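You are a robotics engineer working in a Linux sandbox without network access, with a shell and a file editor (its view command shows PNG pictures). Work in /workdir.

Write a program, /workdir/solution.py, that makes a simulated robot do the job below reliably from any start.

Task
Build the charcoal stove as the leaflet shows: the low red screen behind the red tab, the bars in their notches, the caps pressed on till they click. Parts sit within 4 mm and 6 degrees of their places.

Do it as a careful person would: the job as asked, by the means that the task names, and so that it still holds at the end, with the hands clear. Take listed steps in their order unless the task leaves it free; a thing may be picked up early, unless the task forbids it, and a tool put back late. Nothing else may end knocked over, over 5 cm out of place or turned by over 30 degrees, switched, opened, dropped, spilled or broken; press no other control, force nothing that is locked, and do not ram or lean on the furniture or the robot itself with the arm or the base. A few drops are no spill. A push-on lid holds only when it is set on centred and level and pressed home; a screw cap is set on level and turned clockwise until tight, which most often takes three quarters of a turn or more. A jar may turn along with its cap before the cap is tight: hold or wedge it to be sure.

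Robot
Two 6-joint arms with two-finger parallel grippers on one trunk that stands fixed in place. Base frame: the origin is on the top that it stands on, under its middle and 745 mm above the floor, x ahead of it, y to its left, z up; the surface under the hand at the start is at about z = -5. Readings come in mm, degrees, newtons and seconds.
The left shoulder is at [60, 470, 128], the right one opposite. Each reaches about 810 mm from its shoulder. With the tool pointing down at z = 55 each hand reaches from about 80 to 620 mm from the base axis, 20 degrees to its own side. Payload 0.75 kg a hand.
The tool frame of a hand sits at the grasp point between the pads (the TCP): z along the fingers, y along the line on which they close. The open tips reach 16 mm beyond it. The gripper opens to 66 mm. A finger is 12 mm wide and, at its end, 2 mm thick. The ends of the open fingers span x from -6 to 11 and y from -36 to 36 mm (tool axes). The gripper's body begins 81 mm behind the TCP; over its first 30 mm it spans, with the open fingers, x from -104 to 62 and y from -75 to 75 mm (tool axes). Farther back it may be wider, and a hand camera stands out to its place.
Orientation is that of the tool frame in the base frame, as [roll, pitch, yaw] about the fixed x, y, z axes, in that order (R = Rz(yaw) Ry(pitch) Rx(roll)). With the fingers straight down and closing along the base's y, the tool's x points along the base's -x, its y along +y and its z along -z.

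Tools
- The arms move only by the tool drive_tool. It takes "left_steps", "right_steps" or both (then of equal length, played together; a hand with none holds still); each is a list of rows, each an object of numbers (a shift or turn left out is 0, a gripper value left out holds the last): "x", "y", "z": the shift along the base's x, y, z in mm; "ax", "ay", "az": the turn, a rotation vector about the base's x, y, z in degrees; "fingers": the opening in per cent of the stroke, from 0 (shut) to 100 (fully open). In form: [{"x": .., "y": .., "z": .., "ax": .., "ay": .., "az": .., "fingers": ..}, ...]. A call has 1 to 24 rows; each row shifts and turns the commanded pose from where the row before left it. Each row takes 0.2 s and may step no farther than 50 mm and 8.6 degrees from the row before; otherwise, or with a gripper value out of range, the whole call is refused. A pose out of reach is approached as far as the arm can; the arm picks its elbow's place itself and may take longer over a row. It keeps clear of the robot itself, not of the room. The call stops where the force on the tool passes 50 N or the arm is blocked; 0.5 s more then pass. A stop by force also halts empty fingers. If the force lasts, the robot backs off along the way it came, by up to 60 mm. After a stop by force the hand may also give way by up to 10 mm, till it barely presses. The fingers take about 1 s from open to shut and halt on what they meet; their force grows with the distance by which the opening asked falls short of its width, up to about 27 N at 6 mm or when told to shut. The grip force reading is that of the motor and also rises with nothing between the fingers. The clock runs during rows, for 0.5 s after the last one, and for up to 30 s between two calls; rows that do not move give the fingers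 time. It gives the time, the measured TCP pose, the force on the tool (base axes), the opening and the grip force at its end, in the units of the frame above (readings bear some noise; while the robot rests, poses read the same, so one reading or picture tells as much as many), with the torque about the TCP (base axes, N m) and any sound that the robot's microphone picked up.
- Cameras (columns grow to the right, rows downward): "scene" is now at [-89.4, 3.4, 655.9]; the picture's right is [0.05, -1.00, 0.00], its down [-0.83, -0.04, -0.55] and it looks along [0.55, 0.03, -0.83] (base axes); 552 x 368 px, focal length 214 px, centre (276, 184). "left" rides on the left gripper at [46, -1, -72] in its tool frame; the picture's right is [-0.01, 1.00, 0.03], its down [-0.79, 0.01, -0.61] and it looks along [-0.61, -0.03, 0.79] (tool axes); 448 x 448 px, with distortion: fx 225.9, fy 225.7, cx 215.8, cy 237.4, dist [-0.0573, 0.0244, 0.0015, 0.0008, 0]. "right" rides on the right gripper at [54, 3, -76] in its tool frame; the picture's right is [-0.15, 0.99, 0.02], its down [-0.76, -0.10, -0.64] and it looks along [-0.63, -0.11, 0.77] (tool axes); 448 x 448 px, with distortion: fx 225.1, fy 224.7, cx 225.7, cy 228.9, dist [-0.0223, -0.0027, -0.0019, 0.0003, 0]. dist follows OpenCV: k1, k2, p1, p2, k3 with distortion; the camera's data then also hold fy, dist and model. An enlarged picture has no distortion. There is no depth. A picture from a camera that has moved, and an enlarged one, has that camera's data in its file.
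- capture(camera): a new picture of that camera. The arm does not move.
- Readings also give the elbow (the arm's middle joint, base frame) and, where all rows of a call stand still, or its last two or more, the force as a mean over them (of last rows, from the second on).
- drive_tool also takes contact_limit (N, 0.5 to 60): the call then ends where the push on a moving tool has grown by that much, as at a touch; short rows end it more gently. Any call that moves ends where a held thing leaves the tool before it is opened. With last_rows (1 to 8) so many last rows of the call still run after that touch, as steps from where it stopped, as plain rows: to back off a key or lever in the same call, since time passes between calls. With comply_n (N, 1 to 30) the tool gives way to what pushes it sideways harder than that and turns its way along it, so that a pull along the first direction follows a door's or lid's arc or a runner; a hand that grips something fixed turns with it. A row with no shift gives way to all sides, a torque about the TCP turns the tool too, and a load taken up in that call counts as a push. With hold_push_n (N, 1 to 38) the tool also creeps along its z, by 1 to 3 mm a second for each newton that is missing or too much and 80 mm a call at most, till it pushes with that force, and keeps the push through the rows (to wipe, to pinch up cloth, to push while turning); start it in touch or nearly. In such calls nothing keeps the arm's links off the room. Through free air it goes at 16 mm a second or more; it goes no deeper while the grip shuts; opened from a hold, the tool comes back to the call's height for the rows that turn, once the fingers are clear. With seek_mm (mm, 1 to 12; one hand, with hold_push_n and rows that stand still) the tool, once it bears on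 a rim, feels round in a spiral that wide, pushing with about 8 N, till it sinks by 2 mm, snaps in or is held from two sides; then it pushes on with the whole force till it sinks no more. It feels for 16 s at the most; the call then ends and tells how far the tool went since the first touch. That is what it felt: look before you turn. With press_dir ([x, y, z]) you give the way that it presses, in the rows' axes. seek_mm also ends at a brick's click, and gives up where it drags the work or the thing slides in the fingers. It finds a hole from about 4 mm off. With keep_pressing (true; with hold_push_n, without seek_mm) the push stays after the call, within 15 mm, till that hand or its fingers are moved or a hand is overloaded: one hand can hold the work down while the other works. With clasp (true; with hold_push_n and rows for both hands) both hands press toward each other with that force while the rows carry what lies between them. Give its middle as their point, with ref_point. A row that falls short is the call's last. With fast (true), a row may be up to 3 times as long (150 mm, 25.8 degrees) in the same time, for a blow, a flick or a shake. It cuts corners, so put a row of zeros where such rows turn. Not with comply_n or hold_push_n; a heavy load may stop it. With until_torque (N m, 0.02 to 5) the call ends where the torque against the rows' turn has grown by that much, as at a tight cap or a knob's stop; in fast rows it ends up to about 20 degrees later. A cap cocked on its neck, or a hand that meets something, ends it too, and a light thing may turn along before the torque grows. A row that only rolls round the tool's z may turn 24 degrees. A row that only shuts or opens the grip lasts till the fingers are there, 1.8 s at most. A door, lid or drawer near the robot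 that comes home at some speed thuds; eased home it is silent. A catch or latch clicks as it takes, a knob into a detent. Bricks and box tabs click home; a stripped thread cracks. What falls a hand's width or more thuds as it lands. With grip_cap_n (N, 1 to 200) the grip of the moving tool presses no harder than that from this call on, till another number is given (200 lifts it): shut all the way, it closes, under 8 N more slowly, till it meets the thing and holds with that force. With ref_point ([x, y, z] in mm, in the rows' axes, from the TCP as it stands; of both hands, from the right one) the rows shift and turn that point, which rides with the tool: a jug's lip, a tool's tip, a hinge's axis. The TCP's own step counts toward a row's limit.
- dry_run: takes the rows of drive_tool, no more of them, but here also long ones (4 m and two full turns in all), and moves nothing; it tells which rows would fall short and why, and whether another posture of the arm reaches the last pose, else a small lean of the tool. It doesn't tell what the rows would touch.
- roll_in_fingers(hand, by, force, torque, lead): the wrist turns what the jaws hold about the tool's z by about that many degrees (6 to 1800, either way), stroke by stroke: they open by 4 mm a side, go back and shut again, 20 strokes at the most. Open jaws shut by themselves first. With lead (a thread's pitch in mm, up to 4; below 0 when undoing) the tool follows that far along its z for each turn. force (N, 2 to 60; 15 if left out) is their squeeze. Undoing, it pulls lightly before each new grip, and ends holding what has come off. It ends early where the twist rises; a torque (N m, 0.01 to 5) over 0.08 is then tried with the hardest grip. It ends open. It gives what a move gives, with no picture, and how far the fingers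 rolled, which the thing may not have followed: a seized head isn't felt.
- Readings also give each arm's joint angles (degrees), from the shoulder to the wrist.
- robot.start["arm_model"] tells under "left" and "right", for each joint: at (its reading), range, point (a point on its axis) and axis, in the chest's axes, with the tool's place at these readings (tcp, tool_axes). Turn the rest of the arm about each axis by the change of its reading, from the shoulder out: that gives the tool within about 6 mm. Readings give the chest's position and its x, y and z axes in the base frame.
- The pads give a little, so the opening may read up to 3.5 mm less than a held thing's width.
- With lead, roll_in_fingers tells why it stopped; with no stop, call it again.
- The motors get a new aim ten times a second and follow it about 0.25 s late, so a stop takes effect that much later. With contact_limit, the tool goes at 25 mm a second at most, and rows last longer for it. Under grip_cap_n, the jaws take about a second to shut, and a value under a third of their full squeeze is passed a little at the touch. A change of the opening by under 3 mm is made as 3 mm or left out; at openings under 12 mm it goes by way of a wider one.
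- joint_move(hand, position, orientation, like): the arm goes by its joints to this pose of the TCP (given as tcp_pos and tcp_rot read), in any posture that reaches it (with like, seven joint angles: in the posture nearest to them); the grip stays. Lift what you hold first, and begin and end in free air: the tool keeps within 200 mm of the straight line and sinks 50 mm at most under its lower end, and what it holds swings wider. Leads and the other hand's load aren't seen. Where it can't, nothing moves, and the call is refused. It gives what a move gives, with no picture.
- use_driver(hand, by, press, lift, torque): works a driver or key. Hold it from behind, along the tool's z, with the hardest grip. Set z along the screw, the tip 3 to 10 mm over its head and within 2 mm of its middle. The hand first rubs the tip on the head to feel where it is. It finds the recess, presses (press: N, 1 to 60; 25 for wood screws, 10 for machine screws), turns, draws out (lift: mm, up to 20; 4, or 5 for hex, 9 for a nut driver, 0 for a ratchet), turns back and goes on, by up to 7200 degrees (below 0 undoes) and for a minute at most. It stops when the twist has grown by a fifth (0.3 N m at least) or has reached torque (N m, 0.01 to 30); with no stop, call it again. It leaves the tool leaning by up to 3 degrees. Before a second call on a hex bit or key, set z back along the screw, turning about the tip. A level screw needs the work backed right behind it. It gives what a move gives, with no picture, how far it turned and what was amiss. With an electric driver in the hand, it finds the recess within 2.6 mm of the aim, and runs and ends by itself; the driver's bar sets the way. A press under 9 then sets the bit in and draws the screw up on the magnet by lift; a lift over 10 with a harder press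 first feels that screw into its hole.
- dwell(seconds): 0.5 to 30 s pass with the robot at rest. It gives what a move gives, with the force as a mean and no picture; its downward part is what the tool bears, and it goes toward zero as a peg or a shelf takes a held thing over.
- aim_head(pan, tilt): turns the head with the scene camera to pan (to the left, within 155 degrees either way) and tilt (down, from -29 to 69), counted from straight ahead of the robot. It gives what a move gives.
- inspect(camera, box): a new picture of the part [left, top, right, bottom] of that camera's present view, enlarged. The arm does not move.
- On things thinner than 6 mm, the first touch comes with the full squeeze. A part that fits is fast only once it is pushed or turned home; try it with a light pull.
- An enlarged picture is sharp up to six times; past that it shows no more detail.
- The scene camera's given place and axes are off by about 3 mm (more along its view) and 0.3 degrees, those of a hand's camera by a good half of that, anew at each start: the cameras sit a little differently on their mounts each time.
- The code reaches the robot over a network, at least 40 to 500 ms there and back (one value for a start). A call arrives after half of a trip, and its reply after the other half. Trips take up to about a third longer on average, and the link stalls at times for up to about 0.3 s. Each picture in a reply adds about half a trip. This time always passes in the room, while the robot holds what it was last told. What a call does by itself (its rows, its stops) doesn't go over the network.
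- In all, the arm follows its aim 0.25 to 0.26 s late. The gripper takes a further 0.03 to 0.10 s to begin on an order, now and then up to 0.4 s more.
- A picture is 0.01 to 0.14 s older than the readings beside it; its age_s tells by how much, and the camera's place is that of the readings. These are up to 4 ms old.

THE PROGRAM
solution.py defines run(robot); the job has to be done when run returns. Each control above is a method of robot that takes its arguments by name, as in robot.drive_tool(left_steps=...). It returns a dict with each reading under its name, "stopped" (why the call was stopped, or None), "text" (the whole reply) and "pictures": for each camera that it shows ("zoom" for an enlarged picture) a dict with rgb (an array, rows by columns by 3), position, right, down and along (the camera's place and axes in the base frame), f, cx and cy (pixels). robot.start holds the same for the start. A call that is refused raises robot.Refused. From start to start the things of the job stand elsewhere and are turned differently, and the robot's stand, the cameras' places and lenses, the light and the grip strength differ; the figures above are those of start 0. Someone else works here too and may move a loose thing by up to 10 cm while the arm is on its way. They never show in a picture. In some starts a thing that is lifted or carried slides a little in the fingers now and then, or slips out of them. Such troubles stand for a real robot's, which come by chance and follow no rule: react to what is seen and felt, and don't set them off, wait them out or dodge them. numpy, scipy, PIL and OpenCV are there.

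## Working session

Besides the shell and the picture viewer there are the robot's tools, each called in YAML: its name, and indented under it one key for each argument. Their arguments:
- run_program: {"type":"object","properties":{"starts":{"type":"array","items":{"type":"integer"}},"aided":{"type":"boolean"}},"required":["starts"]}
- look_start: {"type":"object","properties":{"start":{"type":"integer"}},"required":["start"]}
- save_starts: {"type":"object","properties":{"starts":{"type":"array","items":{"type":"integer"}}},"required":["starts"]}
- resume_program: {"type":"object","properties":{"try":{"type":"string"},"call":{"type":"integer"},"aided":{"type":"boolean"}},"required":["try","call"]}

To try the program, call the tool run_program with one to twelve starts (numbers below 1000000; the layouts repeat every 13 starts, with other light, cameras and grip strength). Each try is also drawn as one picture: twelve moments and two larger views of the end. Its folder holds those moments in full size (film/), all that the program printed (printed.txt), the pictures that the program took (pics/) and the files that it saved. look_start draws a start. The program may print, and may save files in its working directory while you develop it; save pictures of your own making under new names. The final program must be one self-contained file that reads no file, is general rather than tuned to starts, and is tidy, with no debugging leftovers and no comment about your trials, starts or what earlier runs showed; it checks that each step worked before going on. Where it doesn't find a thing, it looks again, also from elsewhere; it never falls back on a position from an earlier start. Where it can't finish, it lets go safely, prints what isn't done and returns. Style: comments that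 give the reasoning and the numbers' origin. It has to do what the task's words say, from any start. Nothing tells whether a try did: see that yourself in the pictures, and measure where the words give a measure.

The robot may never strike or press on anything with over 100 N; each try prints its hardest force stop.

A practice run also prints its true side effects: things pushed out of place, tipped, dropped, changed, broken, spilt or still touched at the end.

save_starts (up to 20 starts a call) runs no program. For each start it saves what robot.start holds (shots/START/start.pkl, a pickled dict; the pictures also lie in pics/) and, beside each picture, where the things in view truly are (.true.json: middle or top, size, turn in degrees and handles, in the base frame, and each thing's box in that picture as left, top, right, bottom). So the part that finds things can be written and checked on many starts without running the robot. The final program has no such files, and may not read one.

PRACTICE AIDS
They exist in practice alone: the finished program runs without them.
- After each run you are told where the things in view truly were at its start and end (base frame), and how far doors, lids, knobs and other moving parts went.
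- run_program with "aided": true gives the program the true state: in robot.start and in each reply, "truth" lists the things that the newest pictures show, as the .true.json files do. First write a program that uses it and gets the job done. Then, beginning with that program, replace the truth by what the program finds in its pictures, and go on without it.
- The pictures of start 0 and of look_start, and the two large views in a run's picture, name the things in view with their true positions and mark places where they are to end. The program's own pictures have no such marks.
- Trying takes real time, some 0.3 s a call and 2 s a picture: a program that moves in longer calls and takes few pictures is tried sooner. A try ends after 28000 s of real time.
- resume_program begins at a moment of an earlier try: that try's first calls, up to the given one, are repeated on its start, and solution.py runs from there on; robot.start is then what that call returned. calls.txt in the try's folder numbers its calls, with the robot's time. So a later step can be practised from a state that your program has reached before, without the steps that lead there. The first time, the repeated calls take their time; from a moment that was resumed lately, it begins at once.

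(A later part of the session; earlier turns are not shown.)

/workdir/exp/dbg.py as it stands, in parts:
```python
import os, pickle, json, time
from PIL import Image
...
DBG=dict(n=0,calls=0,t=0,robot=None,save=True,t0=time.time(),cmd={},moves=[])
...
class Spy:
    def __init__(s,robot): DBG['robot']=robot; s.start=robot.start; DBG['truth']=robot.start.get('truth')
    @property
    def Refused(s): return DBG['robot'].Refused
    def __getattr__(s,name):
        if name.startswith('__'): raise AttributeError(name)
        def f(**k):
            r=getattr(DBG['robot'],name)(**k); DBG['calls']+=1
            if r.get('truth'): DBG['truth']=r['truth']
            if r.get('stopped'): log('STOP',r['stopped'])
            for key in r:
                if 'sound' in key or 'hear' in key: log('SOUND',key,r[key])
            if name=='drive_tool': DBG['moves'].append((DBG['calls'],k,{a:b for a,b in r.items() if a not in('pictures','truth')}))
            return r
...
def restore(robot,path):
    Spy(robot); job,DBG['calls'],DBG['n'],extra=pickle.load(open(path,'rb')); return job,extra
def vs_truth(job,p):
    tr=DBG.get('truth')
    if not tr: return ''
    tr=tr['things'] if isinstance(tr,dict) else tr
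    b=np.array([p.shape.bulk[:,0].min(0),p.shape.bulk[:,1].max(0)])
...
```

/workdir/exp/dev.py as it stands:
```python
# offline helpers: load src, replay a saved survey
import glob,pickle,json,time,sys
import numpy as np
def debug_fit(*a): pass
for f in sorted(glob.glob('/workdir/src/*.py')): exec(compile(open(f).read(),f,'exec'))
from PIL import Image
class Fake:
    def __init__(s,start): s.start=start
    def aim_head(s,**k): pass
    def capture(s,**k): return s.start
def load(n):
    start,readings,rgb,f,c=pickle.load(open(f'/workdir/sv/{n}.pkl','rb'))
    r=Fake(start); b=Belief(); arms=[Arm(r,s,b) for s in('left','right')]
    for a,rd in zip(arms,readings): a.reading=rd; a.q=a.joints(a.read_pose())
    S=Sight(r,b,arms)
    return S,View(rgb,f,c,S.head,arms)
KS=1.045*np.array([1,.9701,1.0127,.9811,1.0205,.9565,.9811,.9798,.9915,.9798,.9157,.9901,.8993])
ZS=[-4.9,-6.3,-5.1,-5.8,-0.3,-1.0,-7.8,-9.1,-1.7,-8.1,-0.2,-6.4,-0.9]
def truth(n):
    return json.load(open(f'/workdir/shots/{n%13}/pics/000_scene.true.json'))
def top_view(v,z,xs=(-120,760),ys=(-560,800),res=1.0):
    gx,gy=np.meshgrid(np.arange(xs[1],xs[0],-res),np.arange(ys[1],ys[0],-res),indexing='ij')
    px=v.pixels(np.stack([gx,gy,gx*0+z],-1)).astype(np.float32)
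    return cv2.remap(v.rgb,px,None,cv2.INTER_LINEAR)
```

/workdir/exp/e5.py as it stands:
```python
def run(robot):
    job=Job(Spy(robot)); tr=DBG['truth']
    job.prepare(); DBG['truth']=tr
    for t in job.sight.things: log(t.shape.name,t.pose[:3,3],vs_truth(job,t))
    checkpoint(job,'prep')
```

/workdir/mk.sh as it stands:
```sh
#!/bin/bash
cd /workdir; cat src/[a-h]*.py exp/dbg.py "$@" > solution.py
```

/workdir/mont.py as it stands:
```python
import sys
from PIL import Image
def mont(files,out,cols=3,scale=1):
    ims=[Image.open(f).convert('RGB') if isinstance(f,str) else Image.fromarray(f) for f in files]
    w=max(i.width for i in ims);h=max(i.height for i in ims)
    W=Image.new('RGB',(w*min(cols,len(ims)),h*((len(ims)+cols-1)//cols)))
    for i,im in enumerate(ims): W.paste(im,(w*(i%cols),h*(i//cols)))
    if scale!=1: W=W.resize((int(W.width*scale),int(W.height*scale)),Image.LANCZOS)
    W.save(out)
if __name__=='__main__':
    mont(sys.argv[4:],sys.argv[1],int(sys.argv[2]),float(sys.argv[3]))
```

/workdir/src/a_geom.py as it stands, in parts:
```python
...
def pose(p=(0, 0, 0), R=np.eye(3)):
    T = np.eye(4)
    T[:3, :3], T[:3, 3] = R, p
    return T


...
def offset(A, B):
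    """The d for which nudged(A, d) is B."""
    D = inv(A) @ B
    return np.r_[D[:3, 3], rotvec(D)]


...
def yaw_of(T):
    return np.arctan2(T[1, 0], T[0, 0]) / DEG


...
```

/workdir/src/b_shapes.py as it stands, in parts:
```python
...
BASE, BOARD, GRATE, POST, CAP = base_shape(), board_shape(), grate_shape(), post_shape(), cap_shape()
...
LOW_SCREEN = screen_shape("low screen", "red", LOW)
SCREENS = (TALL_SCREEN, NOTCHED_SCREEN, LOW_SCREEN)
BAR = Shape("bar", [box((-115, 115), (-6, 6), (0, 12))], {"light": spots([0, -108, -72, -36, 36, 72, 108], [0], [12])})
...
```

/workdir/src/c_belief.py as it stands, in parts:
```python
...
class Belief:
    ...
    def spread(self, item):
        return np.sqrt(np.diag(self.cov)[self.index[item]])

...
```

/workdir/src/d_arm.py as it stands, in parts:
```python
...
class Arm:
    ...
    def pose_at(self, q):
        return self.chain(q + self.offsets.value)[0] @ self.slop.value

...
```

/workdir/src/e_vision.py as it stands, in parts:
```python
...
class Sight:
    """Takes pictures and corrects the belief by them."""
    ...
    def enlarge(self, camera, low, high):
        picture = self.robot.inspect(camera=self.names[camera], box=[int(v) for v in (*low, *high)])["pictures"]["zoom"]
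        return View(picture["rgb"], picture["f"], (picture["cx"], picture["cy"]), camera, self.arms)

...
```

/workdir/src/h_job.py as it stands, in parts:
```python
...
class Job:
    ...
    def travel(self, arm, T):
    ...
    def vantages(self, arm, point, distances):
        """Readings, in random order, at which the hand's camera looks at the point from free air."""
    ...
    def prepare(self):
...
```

```bash
cd /workdir && cat runs/009_start0/log.txt; python3 mont.py /tmp/m1.png 5 0.85 runs/009_start0/dbg/*.jpg
```

```text
[15]    fit#1 base scene q=0.94 zz=1.3 
[18]    fit#2 base right q=0.95 zz=5.0 
[18] calib right [  69.32   33.07   55.38  -14.21   72.02 -142.92] [-0.48 -0.01  0.55  0.8   0.63 -4.41] [0.33 0.47 0.77 0.34 0.67 0.52] 1.051 -3.647 [349.98  83.24  11.37]
[20]    fit#3 base right q=0.90 zz=2.1 
[20] calib right [ 76.56   0.88 122.29 -83.06  22.11 -93.76] [-0.45  0.07  0.13  1.12  1.1  -4.48] [0.24 0.33 0.37 0.17 0.18 0.33] 1.047 -1.945 [348.84  83.44  13.08]
[22]    fit#4 base right q=0.92 zz=2.9 
[22] calib right [  81.96   32.93   67.98  -40.52   66.05 -142.35] [-0.44  0.07  0.06  1.07  1.06 -4.41] [0.22 0.28 0.29 0.14 0.16 0.31] 1.048 -2.334 [348.54  84.27  12.69]
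[24]    fit#5 base right q=0.83 zz=3.4 
[24] calib right [ 52.03  34.32  56.32  15.54  73.49 -89.9 ] [-0.41  0.02 -0.01  1.16  0.95 -4.49] [0.21 0.26 0.24 0.12 0.13 0.29] 1.049 -1.523 [348.69  84.97  13.51]
[26]    fit#6 base right q=0.92 zz=0.9 
[26] calib right [  84.77   31.47   71.43  -47.08   67.51 -101.55] [-0.4   0.08 -0.06  1.14  0.96 -4.48] [0.21 0.21 0.17 0.1  0.12 0.28] 1.048 -1.564 [348.61  84.89  13.47]
[29]    fit#7 base right q=0.94 zz=0.4 
[29] calib right [66.95 34.   58.97 -9.03 71.1  23.98] [-0.4   0.1  -0.08  1.16  0.93 -4.5 ] [0.21 0.18 0.15 0.08 0.09 0.28] 1.048 -1.609 [348.65  84.9   13.42]
[34]    fit#8 base left q=0.92 zz=2.1 
[34] calib left [ 44.68  29.01  56.98  12.64  92.83 162.72] [ 0.12  0.41 -0.1  -1.18  1.16  1.65] [0.22 0.41 0.74 0.29 0.54 0.41] 1.047 -1.837 [347.57  85.47  13.2 ]
[37]    fit#9 base left q=0.84 zz=4.3 
[37] calib left [ 65.43  -8.43 123.52 -30.51  40.17 -11.47] [ 0.24 -0.07  0.86 -1.37  0.68  1.72] [0.16 0.19 0.26 0.13 0.22 0.35] 1.047 -2.401 [346.11  86.47  12.63]
[40]    fit#10 base left q=0.86 zz=7.1 
[40] calib left [ 17.5    0.22 109.37  49.48  64.82 139.4 ] [ 0.07  0.09  0.75 -1.15  0.59  1.47] [0.12 0.14 0.17 0.09 0.13 0.3 ] 1.047 -3.712 [346.86  85.94  11.31]
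[43]    fit#11 base left q=0.88 zz=11.7 
[43] calib left [ 81.2   34.19  52.08 -27.9  108.52  65.2 ] [ 0.1   0.19  0.74 -1.18  0.54  1.5 ] [0.1  0.11 0.13 0.07 0.1  0.29] 1.047 -4.124 [346.79  85.86  10.9 ]
[45]    fit#12 base left q=0.93 zz=1.4 
[45] calib left [ 45.38  32.58  52.6   14.18  97.95 123.36] [ 0.09  0.22  0.7  -1.2   0.54  1.47] [0.1  0.11 0.12 0.07 0.1  0.28] 1.047 -4.168 [346.97  85.79  10.86]
[47]    fit#13 base left q=0.95 zz=2.8 
[47] calib left [ 26.29  15.35  79.3   35.78  83.35 128.64] [ 0.06  0.22  0.7  -1.16  0.53  1.42] [0.1  0.1  0.12 0.07 0.09 0.28] 1.046 -4.317 [347.07  85.75  10.71]
[47] base [347.07  85.75  10.71] 
[47] leaflet [483.96 -20.69  -4.18] 
[47] board [ 365.32 -258.43   -4.11] 
[47] post [ 379.89 -162.82    6.79] est-true [-8.55  2.23  1.73] yaw -3.4 tilt 0.4/0
[47] post [ 369.8  -227.3     6.47] est-true [-7.56  1.88  1.41] yaw -7.2 tilt 0.3/0
[47] post [ 360.06 -289.98    6.17] est-true [-7.25  3.15  1.11] yaw -1.0 tilt 0.3/0
[47] post [ 349.93 -353.82    5.89] est-true [-7.32  3.35  0.83] yaw -1.0 tilt 0.3/0
[47] cap [ 290.44 -279.56    6.19] est-true [-6.56  2.44  0.04] yaw 42.0 tilt 0.0/0
[47] cap [ 306.03 -170.08    6.2 ] est-true [-6.97  1.92  0.04] yaw 43.0 tilt 0.0/0
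[47] cap [ 288.86 -232.44    6.2 ] est-true [-6.14  2.56  0.04] yaw 24.0 tilt 0.0/0
[47] cap [ 251.2  -287.31    6.19] est-true [-45.8   -5.31   0.04] yaw 42.0 tilt 0.0/0
[47] bar [ 218.49 -229.27   14.49] est-true [-6.51  1.72  0.77] yaw -0.0 tilt 0.0/0
[47] bar [ 164.62 -221.86   14.49] est-true [-5.38  2.14  0.77] yaw 0.5 tilt 0.0/0
[47] bar [ 121.16 -219.62   14.51] est-true [-5.85  1.38  0.79] yaw -0.1 tilt 0.0/0
[47] low screen [470.01 376.05   8.29] est-true [-7.99  0.06  0.44] yaw -0.3 tilt 0.0/0
[47] notched screen [505.02 371.74   8.26] est-true [-11.    -2.19   0.95] yaw -0.7 tilt 0.1/3
[47] notched screen [586.87 365.72   8.29] est-true [-13.13  -1.23   0.97] yaw -0.8 tilt 0.1/3
[47] tall screen [546.35 368.73   8.29] est-true [-11.65  -1.24   0.98] yaw -0.5 tilt 0.0/3
[47] grate [303.2  311.07  -4.81] est-true [-6.71  0.08  0.06] yaw -0.2 tilt 0.3/0
[47] grate [314.71 450.99  -4.79] est-true [-6.27  0.02  0.08] yaw 0.2 tilt 0.1/0
```

View /tmp/m1.png

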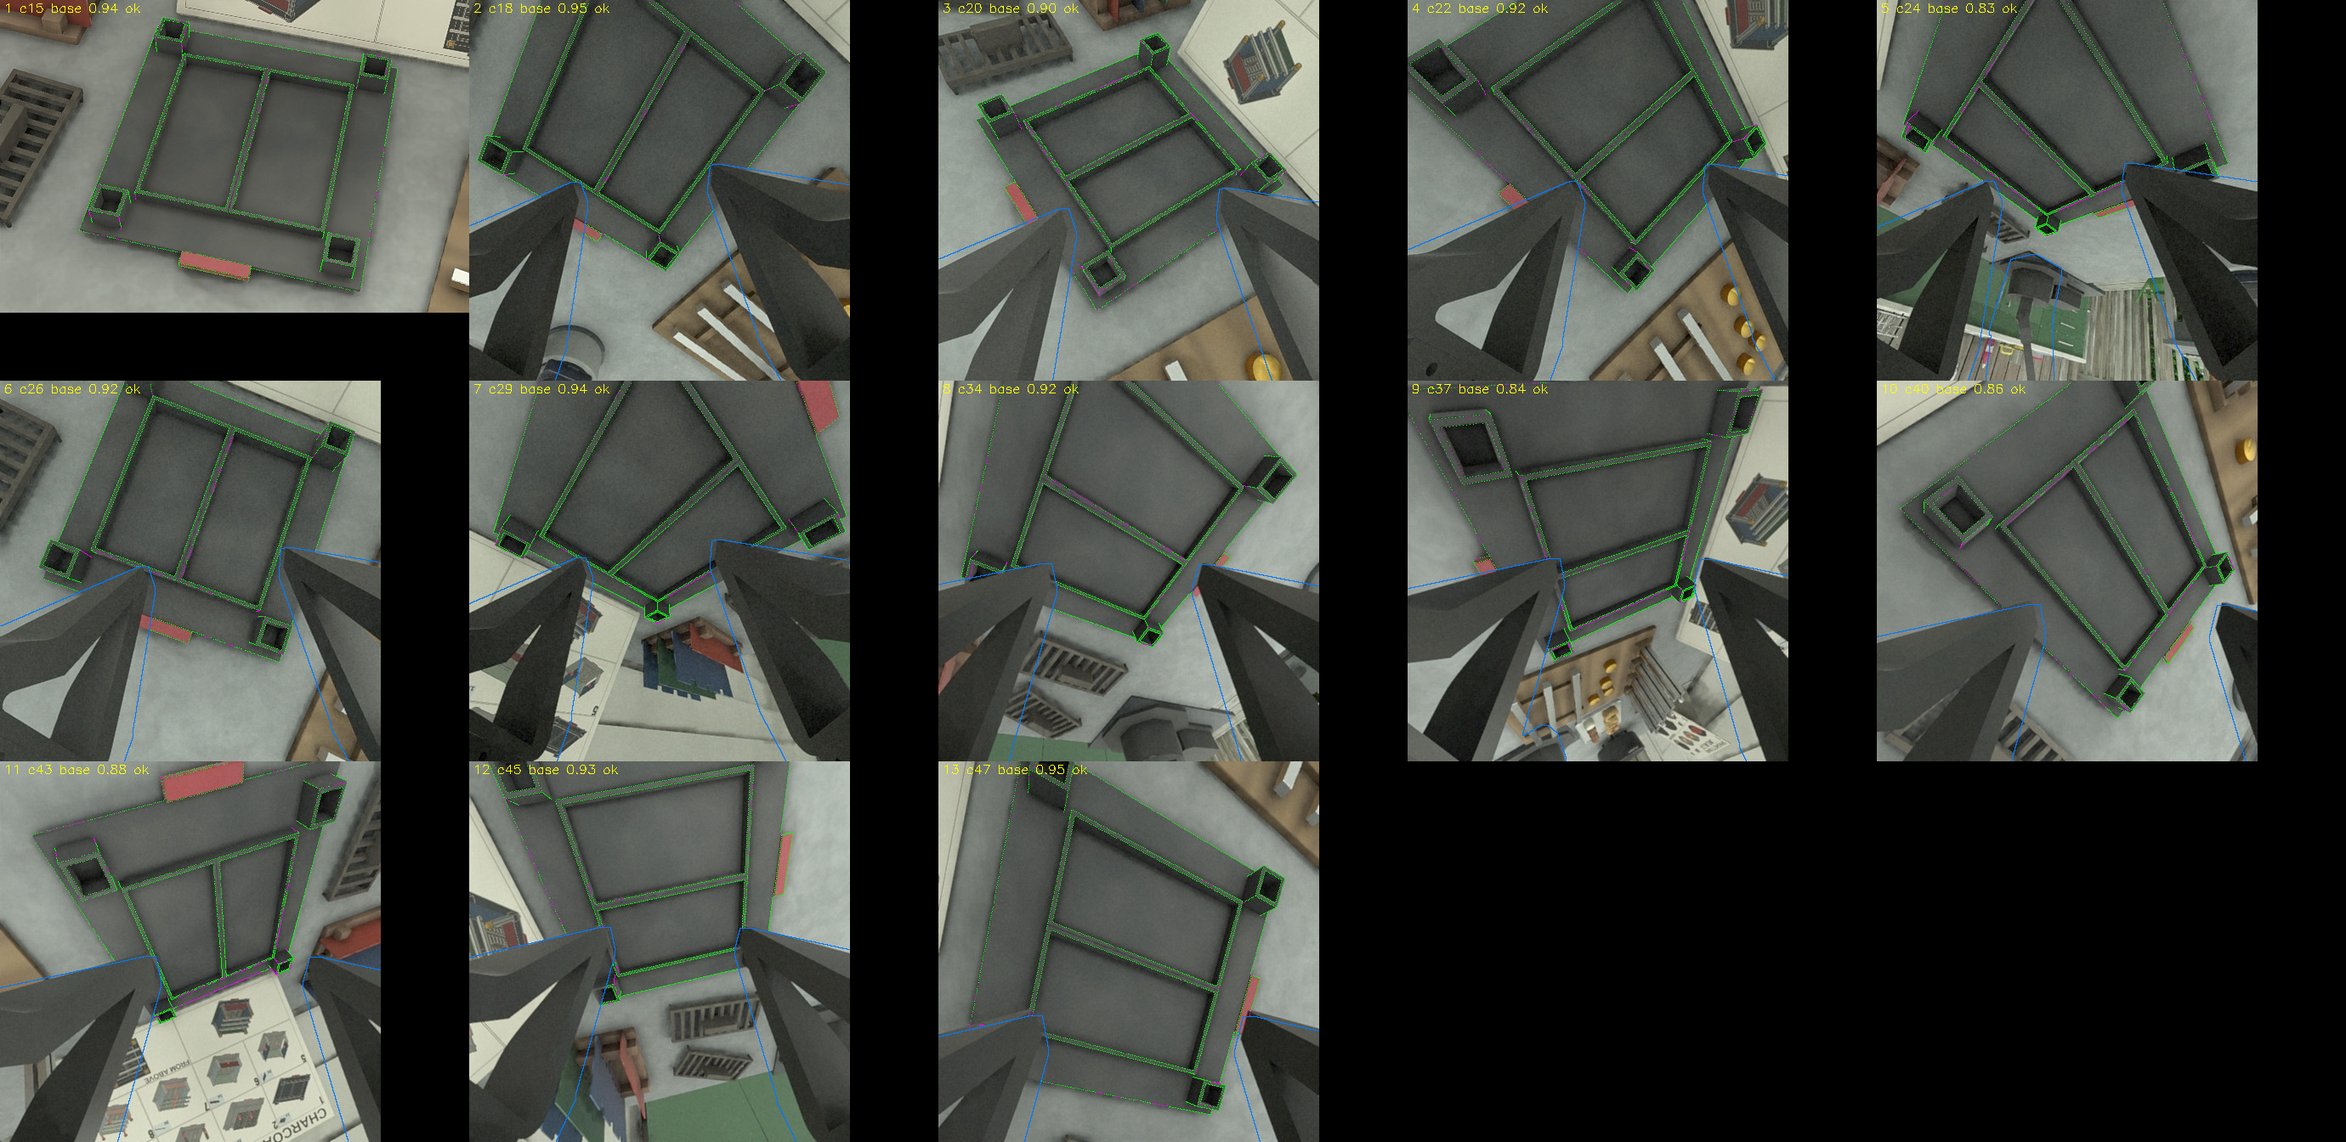

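```bash
cd /workdir && ls runs/009_start0/pics | head -30; for f in $(ls runs/009_start0/pics/*.json | head -14); do python3 -c "
import json,sys; d=json.load(open('$f')); print('$f'[-16:],{k:d[k] for k in d if k in('position','along','f','cx','cy')})"; done; head -20 runs/009_start0/calls.txt
```

```text
000_left.json
000_left.png
000_right.json
000_right.png
000_scene.json
000_scene.png
002_scene.json
002_scene.png
006_zoom.json
006_zoom.png
007_zoom.json
007_zoom.png
009_zoom.json
009_zoom.png
010_zoom.json
010_zoom.png
011_zoom.json
011_zoom.png
012_zoom.json
012_zoom.png
013_zoom.json
013_zoom.png
014_zoom.json
014_zoom.png
015_zoom.json
015_zoom.png
016_zoom.json
016_zoom.png
017_zoom.json
017_zoom.png
cs/000_left.json {'position': [281.0, 130.6, 289.8], 'along': [0.6027, -0.0213, -0.7978], 'f': 225.9, 'cx': 215.8, 'cy': 237.4}
s/000_right.json {'position': [248.3, -179.9, 367.5], 'along': [0.6275, -0.115, -0.7701], 'f': 225.1, 'cx': 225.7, 'cy': 228.9}
s/000_scene.json {'position': [-89.4, 3.4, 655.9], 'along': [0.5532, 0.0263, -0.8326], 'f': 214.4, 'cx': 276.0, 'cy': 184.0}
s/002_scene.json {'position': [-92.5, 14.2, 654.0], 'along': [0.5185, 0.1094, -0.8481], 'f': 214.4, 'cx': 276.0, 'cy': 184.0}
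cs/006_zoom.json {'position': [-92.5, 14.2, 654.0], 'along': [0.5185, 0.1094, -0.8481], 'f': 214.4, 'cx': 276.0, 'cy': 184.0}
cs/007_zoom.json {'position': [-92.5, 14.2, 654.0], 'along': [0.5185, 0.1094, -0.8481], 'f': 661.1, 'cx': 669.2, 'cy': 352.1}
cs/009_zoom.json {'position': [-92.5, 14.2, 654.0], 'along': [0.5185, 0.1094, -0.8481], 'f': 661.1, 'cx': 669.2, 'cy': 136.2}
cs/010_zoom.json {'position': [-92.5, 14.2, 654.0], 'along': [0.5185, 0.1094, -0.8481], 'f': 661.1, 'cx': 669.2, 'cy': -79.7}
cs/011_zoom.json {'position': [-92.5, 14.2, 654.0], 'along': [0.5185, 0.1094, -0.8481], 'f': 661.1, 'cx': 323.8, 'cy': 352.1}
cs/012_zoom.json {'position': [-92.5, 14.2, 654.0], 'along': [0.5185, 0.1094, -0.8481], 'f': 661.1, 'cx': 323.8, 'cy': 136.2}
cs/013_zoom.json {'position': [-92.5, 14.2, 654.0], 'along': [0.5185, 0.1094, -0.8481], 'f': 661.1, 'cx': 323.8, 'cy': -79.7}
cs/014_zoom.json {'position': [-92.5, 14.2, 654.0], 'along': [0.5185, 0.1094, -0.8481], 'f': 661.1, 'cx': -18.5, 'cy': 352.1}
cs/015_zoom.json {'position': [-92.5, 14.2, 654.0], 'along': [0.5185, 0.1094, -0.8481], 'f': 661.1, 'cx': -18.5, 'cy': 136.2}
cs/016_zoom.json {'position': [-92.5, 14.2, 654.0], 'along': [0.5185, 0.1094, -0.8481], 'f': 661.1, 'cx': -18.5, 'cy': -79.7}
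1 1.2 s aim_head
2 1.3 s capture
3 6.4 s drive_tool
4 11.2 s drive_tool
5 11.3 s inspect
6 11.6 s inspect
7 11.8 s inspect
8 12.0 s inspect
9 12.3 s inspect
10 12.5 s inspect
11 12.7 s inspect
12 13.0 s inspect
13 13.2 s inspect
14 13.4 s inspect
15 26.6 s inspect
16 32.6 s drive_tool
17 37.6 s drive_tool
18 37.7 s inspect
19 42.4 s drive_tool
20 42.5 s inspect
```

```bash
cd /workdir && python3 - <<'EOF'
p='exp/dbg.py'; s=open(p).read()
s=s.replace("import os, pickle, json, time","import os, pickle, json, time, sys, types")
s=s.replace("""    def __init__(s,robot): DBG['robot']=robot;""","""    def __init__(s,robot):
        for nm in ('<run_path>',):
            m=types.ModuleType(nm); m.__dict__.update(globals()); sys.modules[nm]=m
        if DBG.get('record',True): pickle.dump(('start',{},robot.start),open('record.pkl','wb'))
        DBG['robot']=robot;""")
s=s.replace("""            if r.get('truth'): DBG""","""            if DBG.get('record',True): pickle.dump((name,k,r),open('record.pkl','ab'))
            if r.get('truth'): DBG""")
s+='''class Replay:
    Refused=RuntimeError
    def __init__(s,path,skip=0):
        s.f=open(path,'rb'); s.start=pickle.load(s.f)[2]; DBG['record']=False
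        for _ in range(skip): pickle.load(s.f)
    def __getattr__(s,name):
        def f(**k):
            n,_,r=pickle.load(s.f); assert n==name,(n,name); return r
        return f
'''
open(p,'w').write(s)
EOF
./mk.sh exp/e5.py; df -h /workdir | tail -1
```

```text
/dev/vda        252G  1.9G   80G   3% /
```

run_program:
  starts: [0]
  aided: true

```text
start 0: the program ran to its end; ended at 127 s after 49 calls; force stops 0; side effects: none; picture: runs/010_start0/film.png
truly, at the start (base frame, mm): coal grate middle [310.0, 311.0, 15.0], turned 82.0 degrees; coal grate middle [321.0, 451.0, 15.0], turned 56.0 degrees; low screen middle [478.0, 376.0, 34.0], turned 86.0 degrees; notched screen middle [516.0, 374.0, 57.0], turned -94.0 degrees; notched screen middle [600.0, 367.0, 57.0], turned -94.0 degrees; tall screen middle [558.0, 370.0, 57.0], turned -94.0 degrees; grooved post middle [388.0, -165.0, 72.0], turned 81.0 degrees; grooved post middle [377.0, -229.0, 72.0], turned 81.0 degrees; grooved post middle [367.0, -293.0, 72.0], turned 81.0 degrees; grooved post middle [357.0, -357.0, 72.0], turned -6.0 degrees; pot bar middle [127.0, -221.0, 20.0], turned 81.0 degrees; pot bar middle [170.0, -224.0, 20.0], turned 76.0 degrees; pot bar middle [225.0, -231.0, 20.0], turned 80.0 degrees; post cap middle [313.0, -172.0, 14.0], turned -133.0 degrees; post cap middle [295.0, -235.0, 14.0], turned -114.0 degrees; post cap middle [297.0, -282.0, 14.0], turned 138.0 degrees
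truly, at the end (base frame, mm): coal grate middle [310.0, 311.0, 15.0], turned 82.0 degrees; coal grate middle [321.0, 451.0, 15.0], turned 56.0 degrees; low screen middle [478.0, 376.0, 34.0], turned 86.0 degrees; notched screen middle [516.0, 374.0, 57.0], turned -94.0 degrees; notched screen middle [600.0, 367.0, 57.0], turned -94.0 degrees; tall screen middle [558.0, 370.0, 57.0], turned -94.0 degrees; grooved post middle [388.0, -165.0, 72.0], turned 81.0 degrees; grooved post middle [377.0, -229.0, 72.0], turned 81.0 degrees; grooved post middle [367.0, -293.0, 72.0], turned 81.0 degrees; grooved post middle [357.0, -357.0, 72.0], turned -6.0 degrees; pot bar middle [127.0, -221.0, 20.0], turned 81.0 degrees; pot bar middle [170.0, -224.0, 20.0], turned 76.0 degrees; pot bar middle [225.0, -231.0, 20.0], turned 80.0 degrees; post cap middle [313.0, -172.0, 14.0], turned -133.0 degrees; post cap middle [295.0, -235.0, 14.0], turned -114.0 degrees; post cap middle [297.0, -282.0, 14.0], turned 138.0 degrees
```

```bash
cd /workdir && tail -22 runs/010_start0/log.txt | cut -c1-200 | sed -n '2,3p;7p;12p;15p;21p'; mkdir -p /tmp/rp && cat > /tmp/b.py <<'EOF'
exec(open('/workdir/exp/dev.py').read()); exec(open('/workdir/exp/dbg.py').read()); os.chdir('/tmp/rp'); DBG['save']=False
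def log(*a): pass
job=Job(Spy(Replay('/workdir/runs/010_start0/record.pkl'))); H0=job.sight.head.value
of=Sight.fit
def fit(s,views,things,*a,**k):
    p=things[0].pose[:3,3]; q=of(s,views,things,*a,**k)
    if things[0].shape is BASE or DBG['calls']>40: print(DBG['calls'],things[0].shape.name,round(q,2),things[0].pose[:3,3],things[0].pose[:3,3]-p,round(yaw_of(things[0].pose),2),offset(H0,s.head.value),s.belief.spread(s.head))
    return q
Sight.fit=fit
job.prepare()
EOF
python3 /tmp/b.py
```

```text
[49] base [345.43  86.87  12.43] 
[49] leaflet [482.74 -19.33  -2.51] 
[49] post [ 358.64 -289.35    7.73] est-true [-8.66  3.74  2.8 ] yaw -0.9 tilt 0.3/0
[49] cap [ 287.31 -231.79    7.94] est-true [-7.69  3.21  1.8 ] yaw 24.0 tilt 0.0/0
[49] bar [ 119.11 -220.61   16.38] est-true [-7.89  0.39  2.67] yaw -0.1 tilt 0.0/0
[49] grate [312.68 453.04  -3.05] est-true [-8.3   2.06  1.86] yaw 0.3 tilt 0.1/0
14 base 0.89 [351.06  81.26   9.94] [ 0.04  1.1  -0.06] -1.94 [ 0.6   0.12 -0.4   0.2  -0.09  0.11] [2.56 2.53 5.92 0.13 0.18 0.25]
14 base 0.89 [343.42  79.6   14.67] [3.4  2.2  4.67] -1.94 [ 0.79  2.7   1.14  0.12 -0.08  0.11] [2.56 2.53 5.92 0.13 0.18 0.25]
14 base 0.89 [349.11  86.05  10.67] [ 1.62 -2.99  0.67] -1.72 [-1.82  0.48 -0.04  0.2  -0.27 -0.04] [2.56 2.53 5.92 0.13 0.18 0.25]
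14 base 0.89 [337.93  76.12  18.38] [5.46 5.02 8.38] -2.04 [2.07 4.68 2.47 0.06 0.01 0.17] [2.56 2.53 5.92 0.13 0.18 0.25]
15 base 0.95 [349.08  86.18  10.84] [-0.03  0.13  0.17] -1.71 [-1.76  0.43  0.03  0.2  -0.28 -0.03] [2.54 2.51 5.91 0.1  0.16 0.24]
18 base 0.94 [347.68  85.83  12.01] [-1.4  -0.35  1.17] -1.78 [-2.17  0.94 -0.36  0.2  -0.25  0.03] [2.34 2.25 5.79 0.1  0.16 0.23]
21 base 0.92 [346.59  85.41  14.41] [-1.09 -0.42  2.4 ] -1.81 [-2.25  0.37 -3.47  0.18 -0.23  0.06] [1.79 2.04 4.89 0.1  0.15 0.21]
25 base 0.91 [346.89  85.79  12.98] [ 0.31  0.38 -1.43] -1.83 [-2.66  0.75 -3.55  0.17 -0.23  0.09] [1.66 1.87 4.55 0.1  0.14 0.2 ]
28 base 0.95 [346.84  85.83  13.05] [-0.06  0.04  0.06] -1.83 [-2.62  0.6  -3.87  0.16 -0.24  0.09] [1.61 1.8  4.39 0.1  0.14 0.2 ]
31 base 0.92 [346.38  86.49  13.5 ] [-0.46  0.67  0.45] -1.84 [-3.23  0.22 -3.11  0.13 -0.24  0.1 ] [1.54 1.75 4.32 0.09 0.14 0.19]
34 base 0.87 [346.25  86.5   13.54] [-0.12  0.01  0.05] -1.85 [-3.35  0.29 -2.93  0.14 -0.24  0.11] [1.43 1.68 4.25 0.09 0.13 0.19]
39 base 0.92 [346.25  86.57  13.34] [ 0.    0.07 -0.21] -1.85 [-3.5   0.28 -2.58  0.13 -0.23  0.11] [1.41 1.54 4.1  0.09 0.13 0.17]
41 base 0.93 [345.03  87.31  12.85] [-1.22  0.73 -0.48] -1.83 [-4.17  0.37  0.52  0.06 -0.25  0.08] [1.33 1.27 3.46 0.09 0.1  0.13]
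43 base 0.86 [345.17  87.05  12.92] [ 0.14 -0.25  0.07] -1.86 [-3.85 -0.13  0.02  0.03 -0.25  0.13] [1.17 1.06 3.29 0.08 0.09 0.1 ]
45 base 0.89 [345.19  87.07  12.91] [ 0.02  0.02 -0.01] -1.86 [-3.87 -0.13 -0.5   0.03 -0.25  0.13] [1.17 1.05 3.14 0.08 0.09 0.1 ]
47 base 0.84 [345.13  87.08  12.73] [-0.06  0.01 -0.18] -1.85 [-3.94 -0.09 -0.87  0.02 -0.25  0.12] [1.16 1.05 3.05 0.08 0.09 0.1 ]
49 base 0.88 [345.43  86.87  12.43] [ 0.3  -0.21 -0.3 ] -1.87 [-3.95 -0.23 -1.06  0.01 -0.23  0.12] [1.16 1.05 3.04 0.08 0.09 0.1 ]
49 leaflet 0.82 [482.74 -19.33  -2.51] [-5.3   0.45 -0.  ] -1.86 [-3.95 -0.23 -1.06  0.01 -0.23  0.12] [1.16 1.05 3.04 0.08 0.09 0.1 ]
49 board 0.88 [ 364.16 -257.78   -2.66] [-4.17  1.61 -0.12] -8.88 [-3.95 -0.23 -1.06  0.01 -0.23  0.12] [1.16 1.05 3.04 0.08 0.09 0.1 ]
49 post 0.93 [ 378.45 -162.09    8.43] [-4.28  1.36 -0.01] -12.54 [-3.95 -0.23 -1.06  0.01 -0.23  0.12] [1.16 1.05 3.04 0.08 0.09 0.1 ]
49 post 0.87 [ 368.4  -226.5     8.07] [-4.44  1.52 -0.03] -16.14 [-3.95 -0.23 -1.06  0.01 -0.23  0.12] [1.16 1.05 3.04 0.08 0.09 0.1 ]
49 post 0.92 [ 358.64 -289.35    7.73] [-4.55  1.82 -0.03] -9.91 [-3.95 -0.23 -1.06  0.01 -0.23  0.12] [1.16 1.05 3.04 0.08 0.09 0.1 ]
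49 post 0.93 [ 348.65 -353.31    7.42] [-4.7   2.09 -0.03] -7.04 [-3.95 -0.23 -1.06  0.01 -0.23  0.12] [1.16 1.05 3.04 0.08 0.09 0.1 ]
49 cap 0.98 [ 289.   -278.87    7.93] [-4.37  2.01 -0.01] -0.01 [-3.95 -0.23 -1.06  0.01 -0.23  0.12] [1.16 1.05 3.04 0.08 0.09 0.1 ]
49 cap 0.95 [ 304.86 -169.28    7.94] [-3.8   1.69 -0.01] -0.0 [-3.95 -0.23 -1.06  0.01 -0.23  0.12] [1.16 1.05 3.04 0.08 0.09 0.1 ]
49 cap 0.93 [ 249.68 -286.74    7.93] [-4.23  2.04 -0.01] -0.01 [-3.95 -0.23 -1.06  0.01 -0.23  0.12] [1.16 1.05 3.04 0.08 0.09 0.1 ]
49 cap 0.93 [ 287.31 -231.79    7.94] [-4.19  1.84 -0.01] -0.01 [-3.95 -0.23 -1.06  0.01 -0.23  0.12] [1.16 1.05 3.04 0.08 0.09 0.1 ]
49 bar 0.97 [ 216.97 -228.24   16.21] [-3.89  1.97 -0.07] 80.05 [-3.95 -0.23 -1.06  0.01 -0.23  0.12] [1.16 1.05 3.04 0.08 0.09 0.1 ]
49 bar 0.94 [ 162.66 -222.21   16.32] [-3.66  2.14 -0.02] 76.51 [-3.95 -0.23 -1.06  0.01 -0.23  0.12] [1.16 1.05 3.04 0.08 0.09 0.1 ]
49 bar 0.93 [ 119.11 -220.61   16.38] [-3.58  1.95  0.03] 80.9 [-3.95 -0.23 -1.06  0.01 -0.23  0.12] [1.16 1.05 3.04 0.08 0.09 0.1 ]
49 low screen 0.89 [468.52 378.16  10.03] [-3.36 -0.51 -0.02] 85.82 [-3.95 -0.23 -1.06  0.01 -0.23  0.12] [1.16 1.05 3.04 0.08 0.09 0.1 ]
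49 notched screen 0.86 [503.7  373.95  10.01] [-3.5  -0.85 -0.02] 85.42 [-3.95 -0.23 -1.06  0.01 -0.23  0.12] [1.16 1.05 3.04 0.08 0.09 0.1 ]
49 notched screen 0.9 [585.74 367.99  10.1 ] [-4.12 -1.17 -0.01] 85.28 [-3.95 -0.23 -1.06  0.01 -0.23  0.12] [1.16 1.05 3.04 0.08 0.09 0.1 ]
49 tall screen 0.91 [545.22 371.05   9.97] [-3.97 -1.25 -0.01] 85.57 [-3.95 -0.23 -1.06  0.01 -0.23  0.12] [1.16 1.05 3.04 0.08 0.09 0.1 ]
49 grate 0.94 [301.23 312.65  -3.02] [-2.6   0.42 -0.24] 171.85 [-3.95 -0.23 -1.06  0.01 -0.23  0.12] [1.16 1.05 3.04 0.08 0.09 0.1 ]
49 grate 0.89 [312.68 453.04  -3.05] [-2.19  0.06 -0.25] 146.32 [-3.95 -0.23 -1.06  0.01 -0.23  0.12] [1.16 1.05 3.04 0.08 0.09 0.1 ]
```

```bash
cd /workdir && cat > exp/e6.py <<'EOF'
def run(robot):
    job,_=restore(robot,'/workdir/runs/010_start0/state_prep.pkl'); S=job.sight; out=[]
    for arm in job.arms:
        ts=[t for t in S.things if t.shape in((GRATE,BASE,LOW_SCREEN) if arm.side=='left' else (BAR,BASE,CAP))]
        for i in range(28):
            t=ts[i%len(ts)]
            q=next(job.vantages(arm,t.pose[:3,3],(200,340)),None)
            if q is None: continue
            job.travel(arm,arm.pose_at(q))
            v=S.enlarge(arm.camera,(60,0),(388,328))
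            out.append((arm.side,[a.reading for a in job.arms],arm.heading,v.rgb,v.f,v.centre+.5))
    pickle.dump(out,open('views.pkl','wb')); pickle.dump(DBG['moves'],open('moves.pkl','wb'))
EOF
./mk.sh exp/e6.py
```

```text
(no output)
```

resume_program:
  try: "010_start0"
  call: 49

```text
start 0: the program crashed; ended at 127 s after 0 calls; force stops 0; side effects: none; picture: runs/011_start0/film.png
truly, at the start (base frame, mm): coal grate middle [310.0, 311.0, 15.0], turned 82.0 degrees; coal grate middle [321.0, 451.0, 15.0], turned 56.0 degrees; low screen middle [478.0, 376.0, 34.0], turned 86.0 degrees; notched screen middle [516.0, 374.0, 57.0], turned -94.0 degrees; notched screen middle [600.0, 367.0, 57.0], turned -94.0 degrees; tall screen middle [558.0, 370.0, 57.0], turned -94.0 degrees; grooved post middle [388.0, -165.0, 72.0], turned 81.0 degrees; grooved post middle [377.0, -229.0, 72.0], turned 81.0 degrees; grooved post middle [367.0, -293.0, 72.0], turned 81.0 degrees; grooved post middle [357.0, -357.0, 72.0], turned -6.0 degrees; pot bar middle [127.0, -221.0, 20.0], turned 81.0 degrees; pot bar middle [170.0, -224.0, 20.0], turned 76.0 degrees; pot bar middle [225.0, -231.0, 20.0], turned 80.0 degrees; post cap middle [313.0, -172.0, 14.0], turned -133.0 degrees; post cap middle [295.0, -235.0, 14.0], turned -114.0 degrees; post cap middle [297.0, -282.0, 14.0], turned 138.0 degrees
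truly, at the end (base frame, mm): coal grate middle [310.0, 311.0, 15.0], turned 82.0 degrees; coal grate middle [321.0, 451.0, 15.0], turned 56.0 degrees; low screen middle [478.0, 376.0, 34.0], turned 86.0 degrees; notched screen middle [516.0, 374.0, 57.0], turned -94.0 degrees; notched screen middle [600.0, 367.0, 57.0], turned -94.0 degrees; tall screen middle [558.0, 370.0, 57.0], turned -94.0 degrees; grooved post middle [388.0, -165.0, 72.0], turned 81.0 degrees; grooved post middle [377.0, -229.0, 72.0], turned 81.0 degrees; grooved post middle [367.0, -293.0, 72.0], turned 81.0 degrees; grooved post middle [357.0, -357.0, 72.0], turned -6.0 degrees; pot bar middle [127.0, -221.0, 20.0], turned 81.0 degrees; pot bar middle [170.0, -224.0, 20.0], turned 76.0 degrees; pot bar middle [225.0, -231.0, 20.0], turned 80.0 degrees; post cap middle [313.0, -172.0, 14.0], turned -133.0 degrees; post cap middle [295.0, -235.0, 14.0], turned -114.0 degrees; post cap middle [297.0, -282.0, 14.0], turned 138.0 degrees
Traceback (most recent call last):
  File "solution.py", line 1252, in run
    t=ts[i%len(ts)]
         ~^~~~~~~~
ZeroDivisionError: integer modulo by zero
```

```bash
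cd /workdir && python3 - <<'EOF'
p='exp/dbg.py'; s=open(p).read()
s=s.replace("job,DBG['calls'],DBG['n'],extra=pickle.load(open(path,'rb')); return job,extra","""job,DBG['calls'],DBG['n'],extra=pickle.load(open(path,'rb'))
    by={s.name:s for s in (BASE,BOARD,GRATE,POST,CAP,BAR,*SCREENS)}
    for t in list(job.belief.index)+job.seats+[e for e in extra.values() if isinstance(e,Thing)]:
        if getattr(t,'shape',None): t.shape=by.get(t.shape.name,t.shape)
    return job,extra""")
open(p,'w').write(s)
EOF
./mk.sh exp/e6.py
```

```text
(no output)
```

resume_program:
  try: "010_start0"
  call: 49

```text
start 0: the program ran to its end; ended at 500 s after 143 calls; force stops 0; side effects: none; picture: runs/012_start0/film.png
truly, at the start (base frame, mm): coal grate middle [310.0, 311.0, 15.0], turned 82.0 degrees; coal grate middle [321.0, 451.0, 15.0], turned 56.0 degrees; low screen middle [478.0, 376.0, 34.0], turned 86.0 degrees; notched screen middle [516.0, 374.0, 57.0], turned -94.0 degrees; notched screen middle [600.0, 367.0, 57.0], turned -94.0 degrees; tall screen middle [558.0, 370.0, 57.0], turned -94.0 degrees; grooved post middle [388.0, -165.0, 72.0], turned 81.0 degrees; grooved post middle [377.0, -229.0, 72.0], turned 81.0 degrees; grooved post middle [367.0, -293.0, 72.0], turned 81.0 degrees; grooved post middle [357.0, -357.0, 72.0], turned -6.0 degrees; pot bar middle [127.0, -221.0, 20.0], turned 81.0 degrees; pot bar middle [170.0, -224.0, 20.0], turned 76.0 degrees; pot bar middle [225.0, -231.0, 20.0], turned 80.0 degrees; post cap middle [313.0, -172.0, 14.0], turned -133.0 degrees; post cap middle [295.0, -235.0, 14.0], turned -114.0 degrees; post cap middle [297.0, -282.0, 14.0], turned 138.0 degrees
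truly, at the end (base frame, mm): coal grate middle [310.0, 311.0, 15.0], turned 82.0 degrees; coal grate middle [321.0, 451.0, 15.0], turned 56.0 degrees; low screen middle [478.0, 376.0, 34.0], turned 86.0 degrees; notched screen middle [516.0, 374.0, 57.0], turned -94.0 degrees; notched screen middle [600.0, 367.0, 57.0], turned -94.0 degrees; tall screen middle [558.0, 370.0, 57.0], turned -94.0 degrees; grooved post middle [388.0, -165.0, 72.0], turned 81.0 degrees; grooved post middle [377.0, -229.0, 72.0], turned 81.0 degrees; grooved post middle [367.0, -293.0, 72.0], turned 81.0 degrees; grooved post middle [357.0, -357.0, 72.0], turned -6.0 degrees; pot bar middle [127.0, -221.0, 20.0], turned 81.0 degrees; pot bar middle [170.0, -224.0, 20.0], turned 76.0 degrees; pot bar middle [225.0, -231.0, 20.0], turned 80.0 degrees; post cap middle [313.0, -172.0, 14.0], turned -133.0 degrees; post cap middle [295.0, -235.0, 14.0], turned -114.0 degrees; post cap middle [297.0, -282.0, 14.0], turned 138.0 degrees
```

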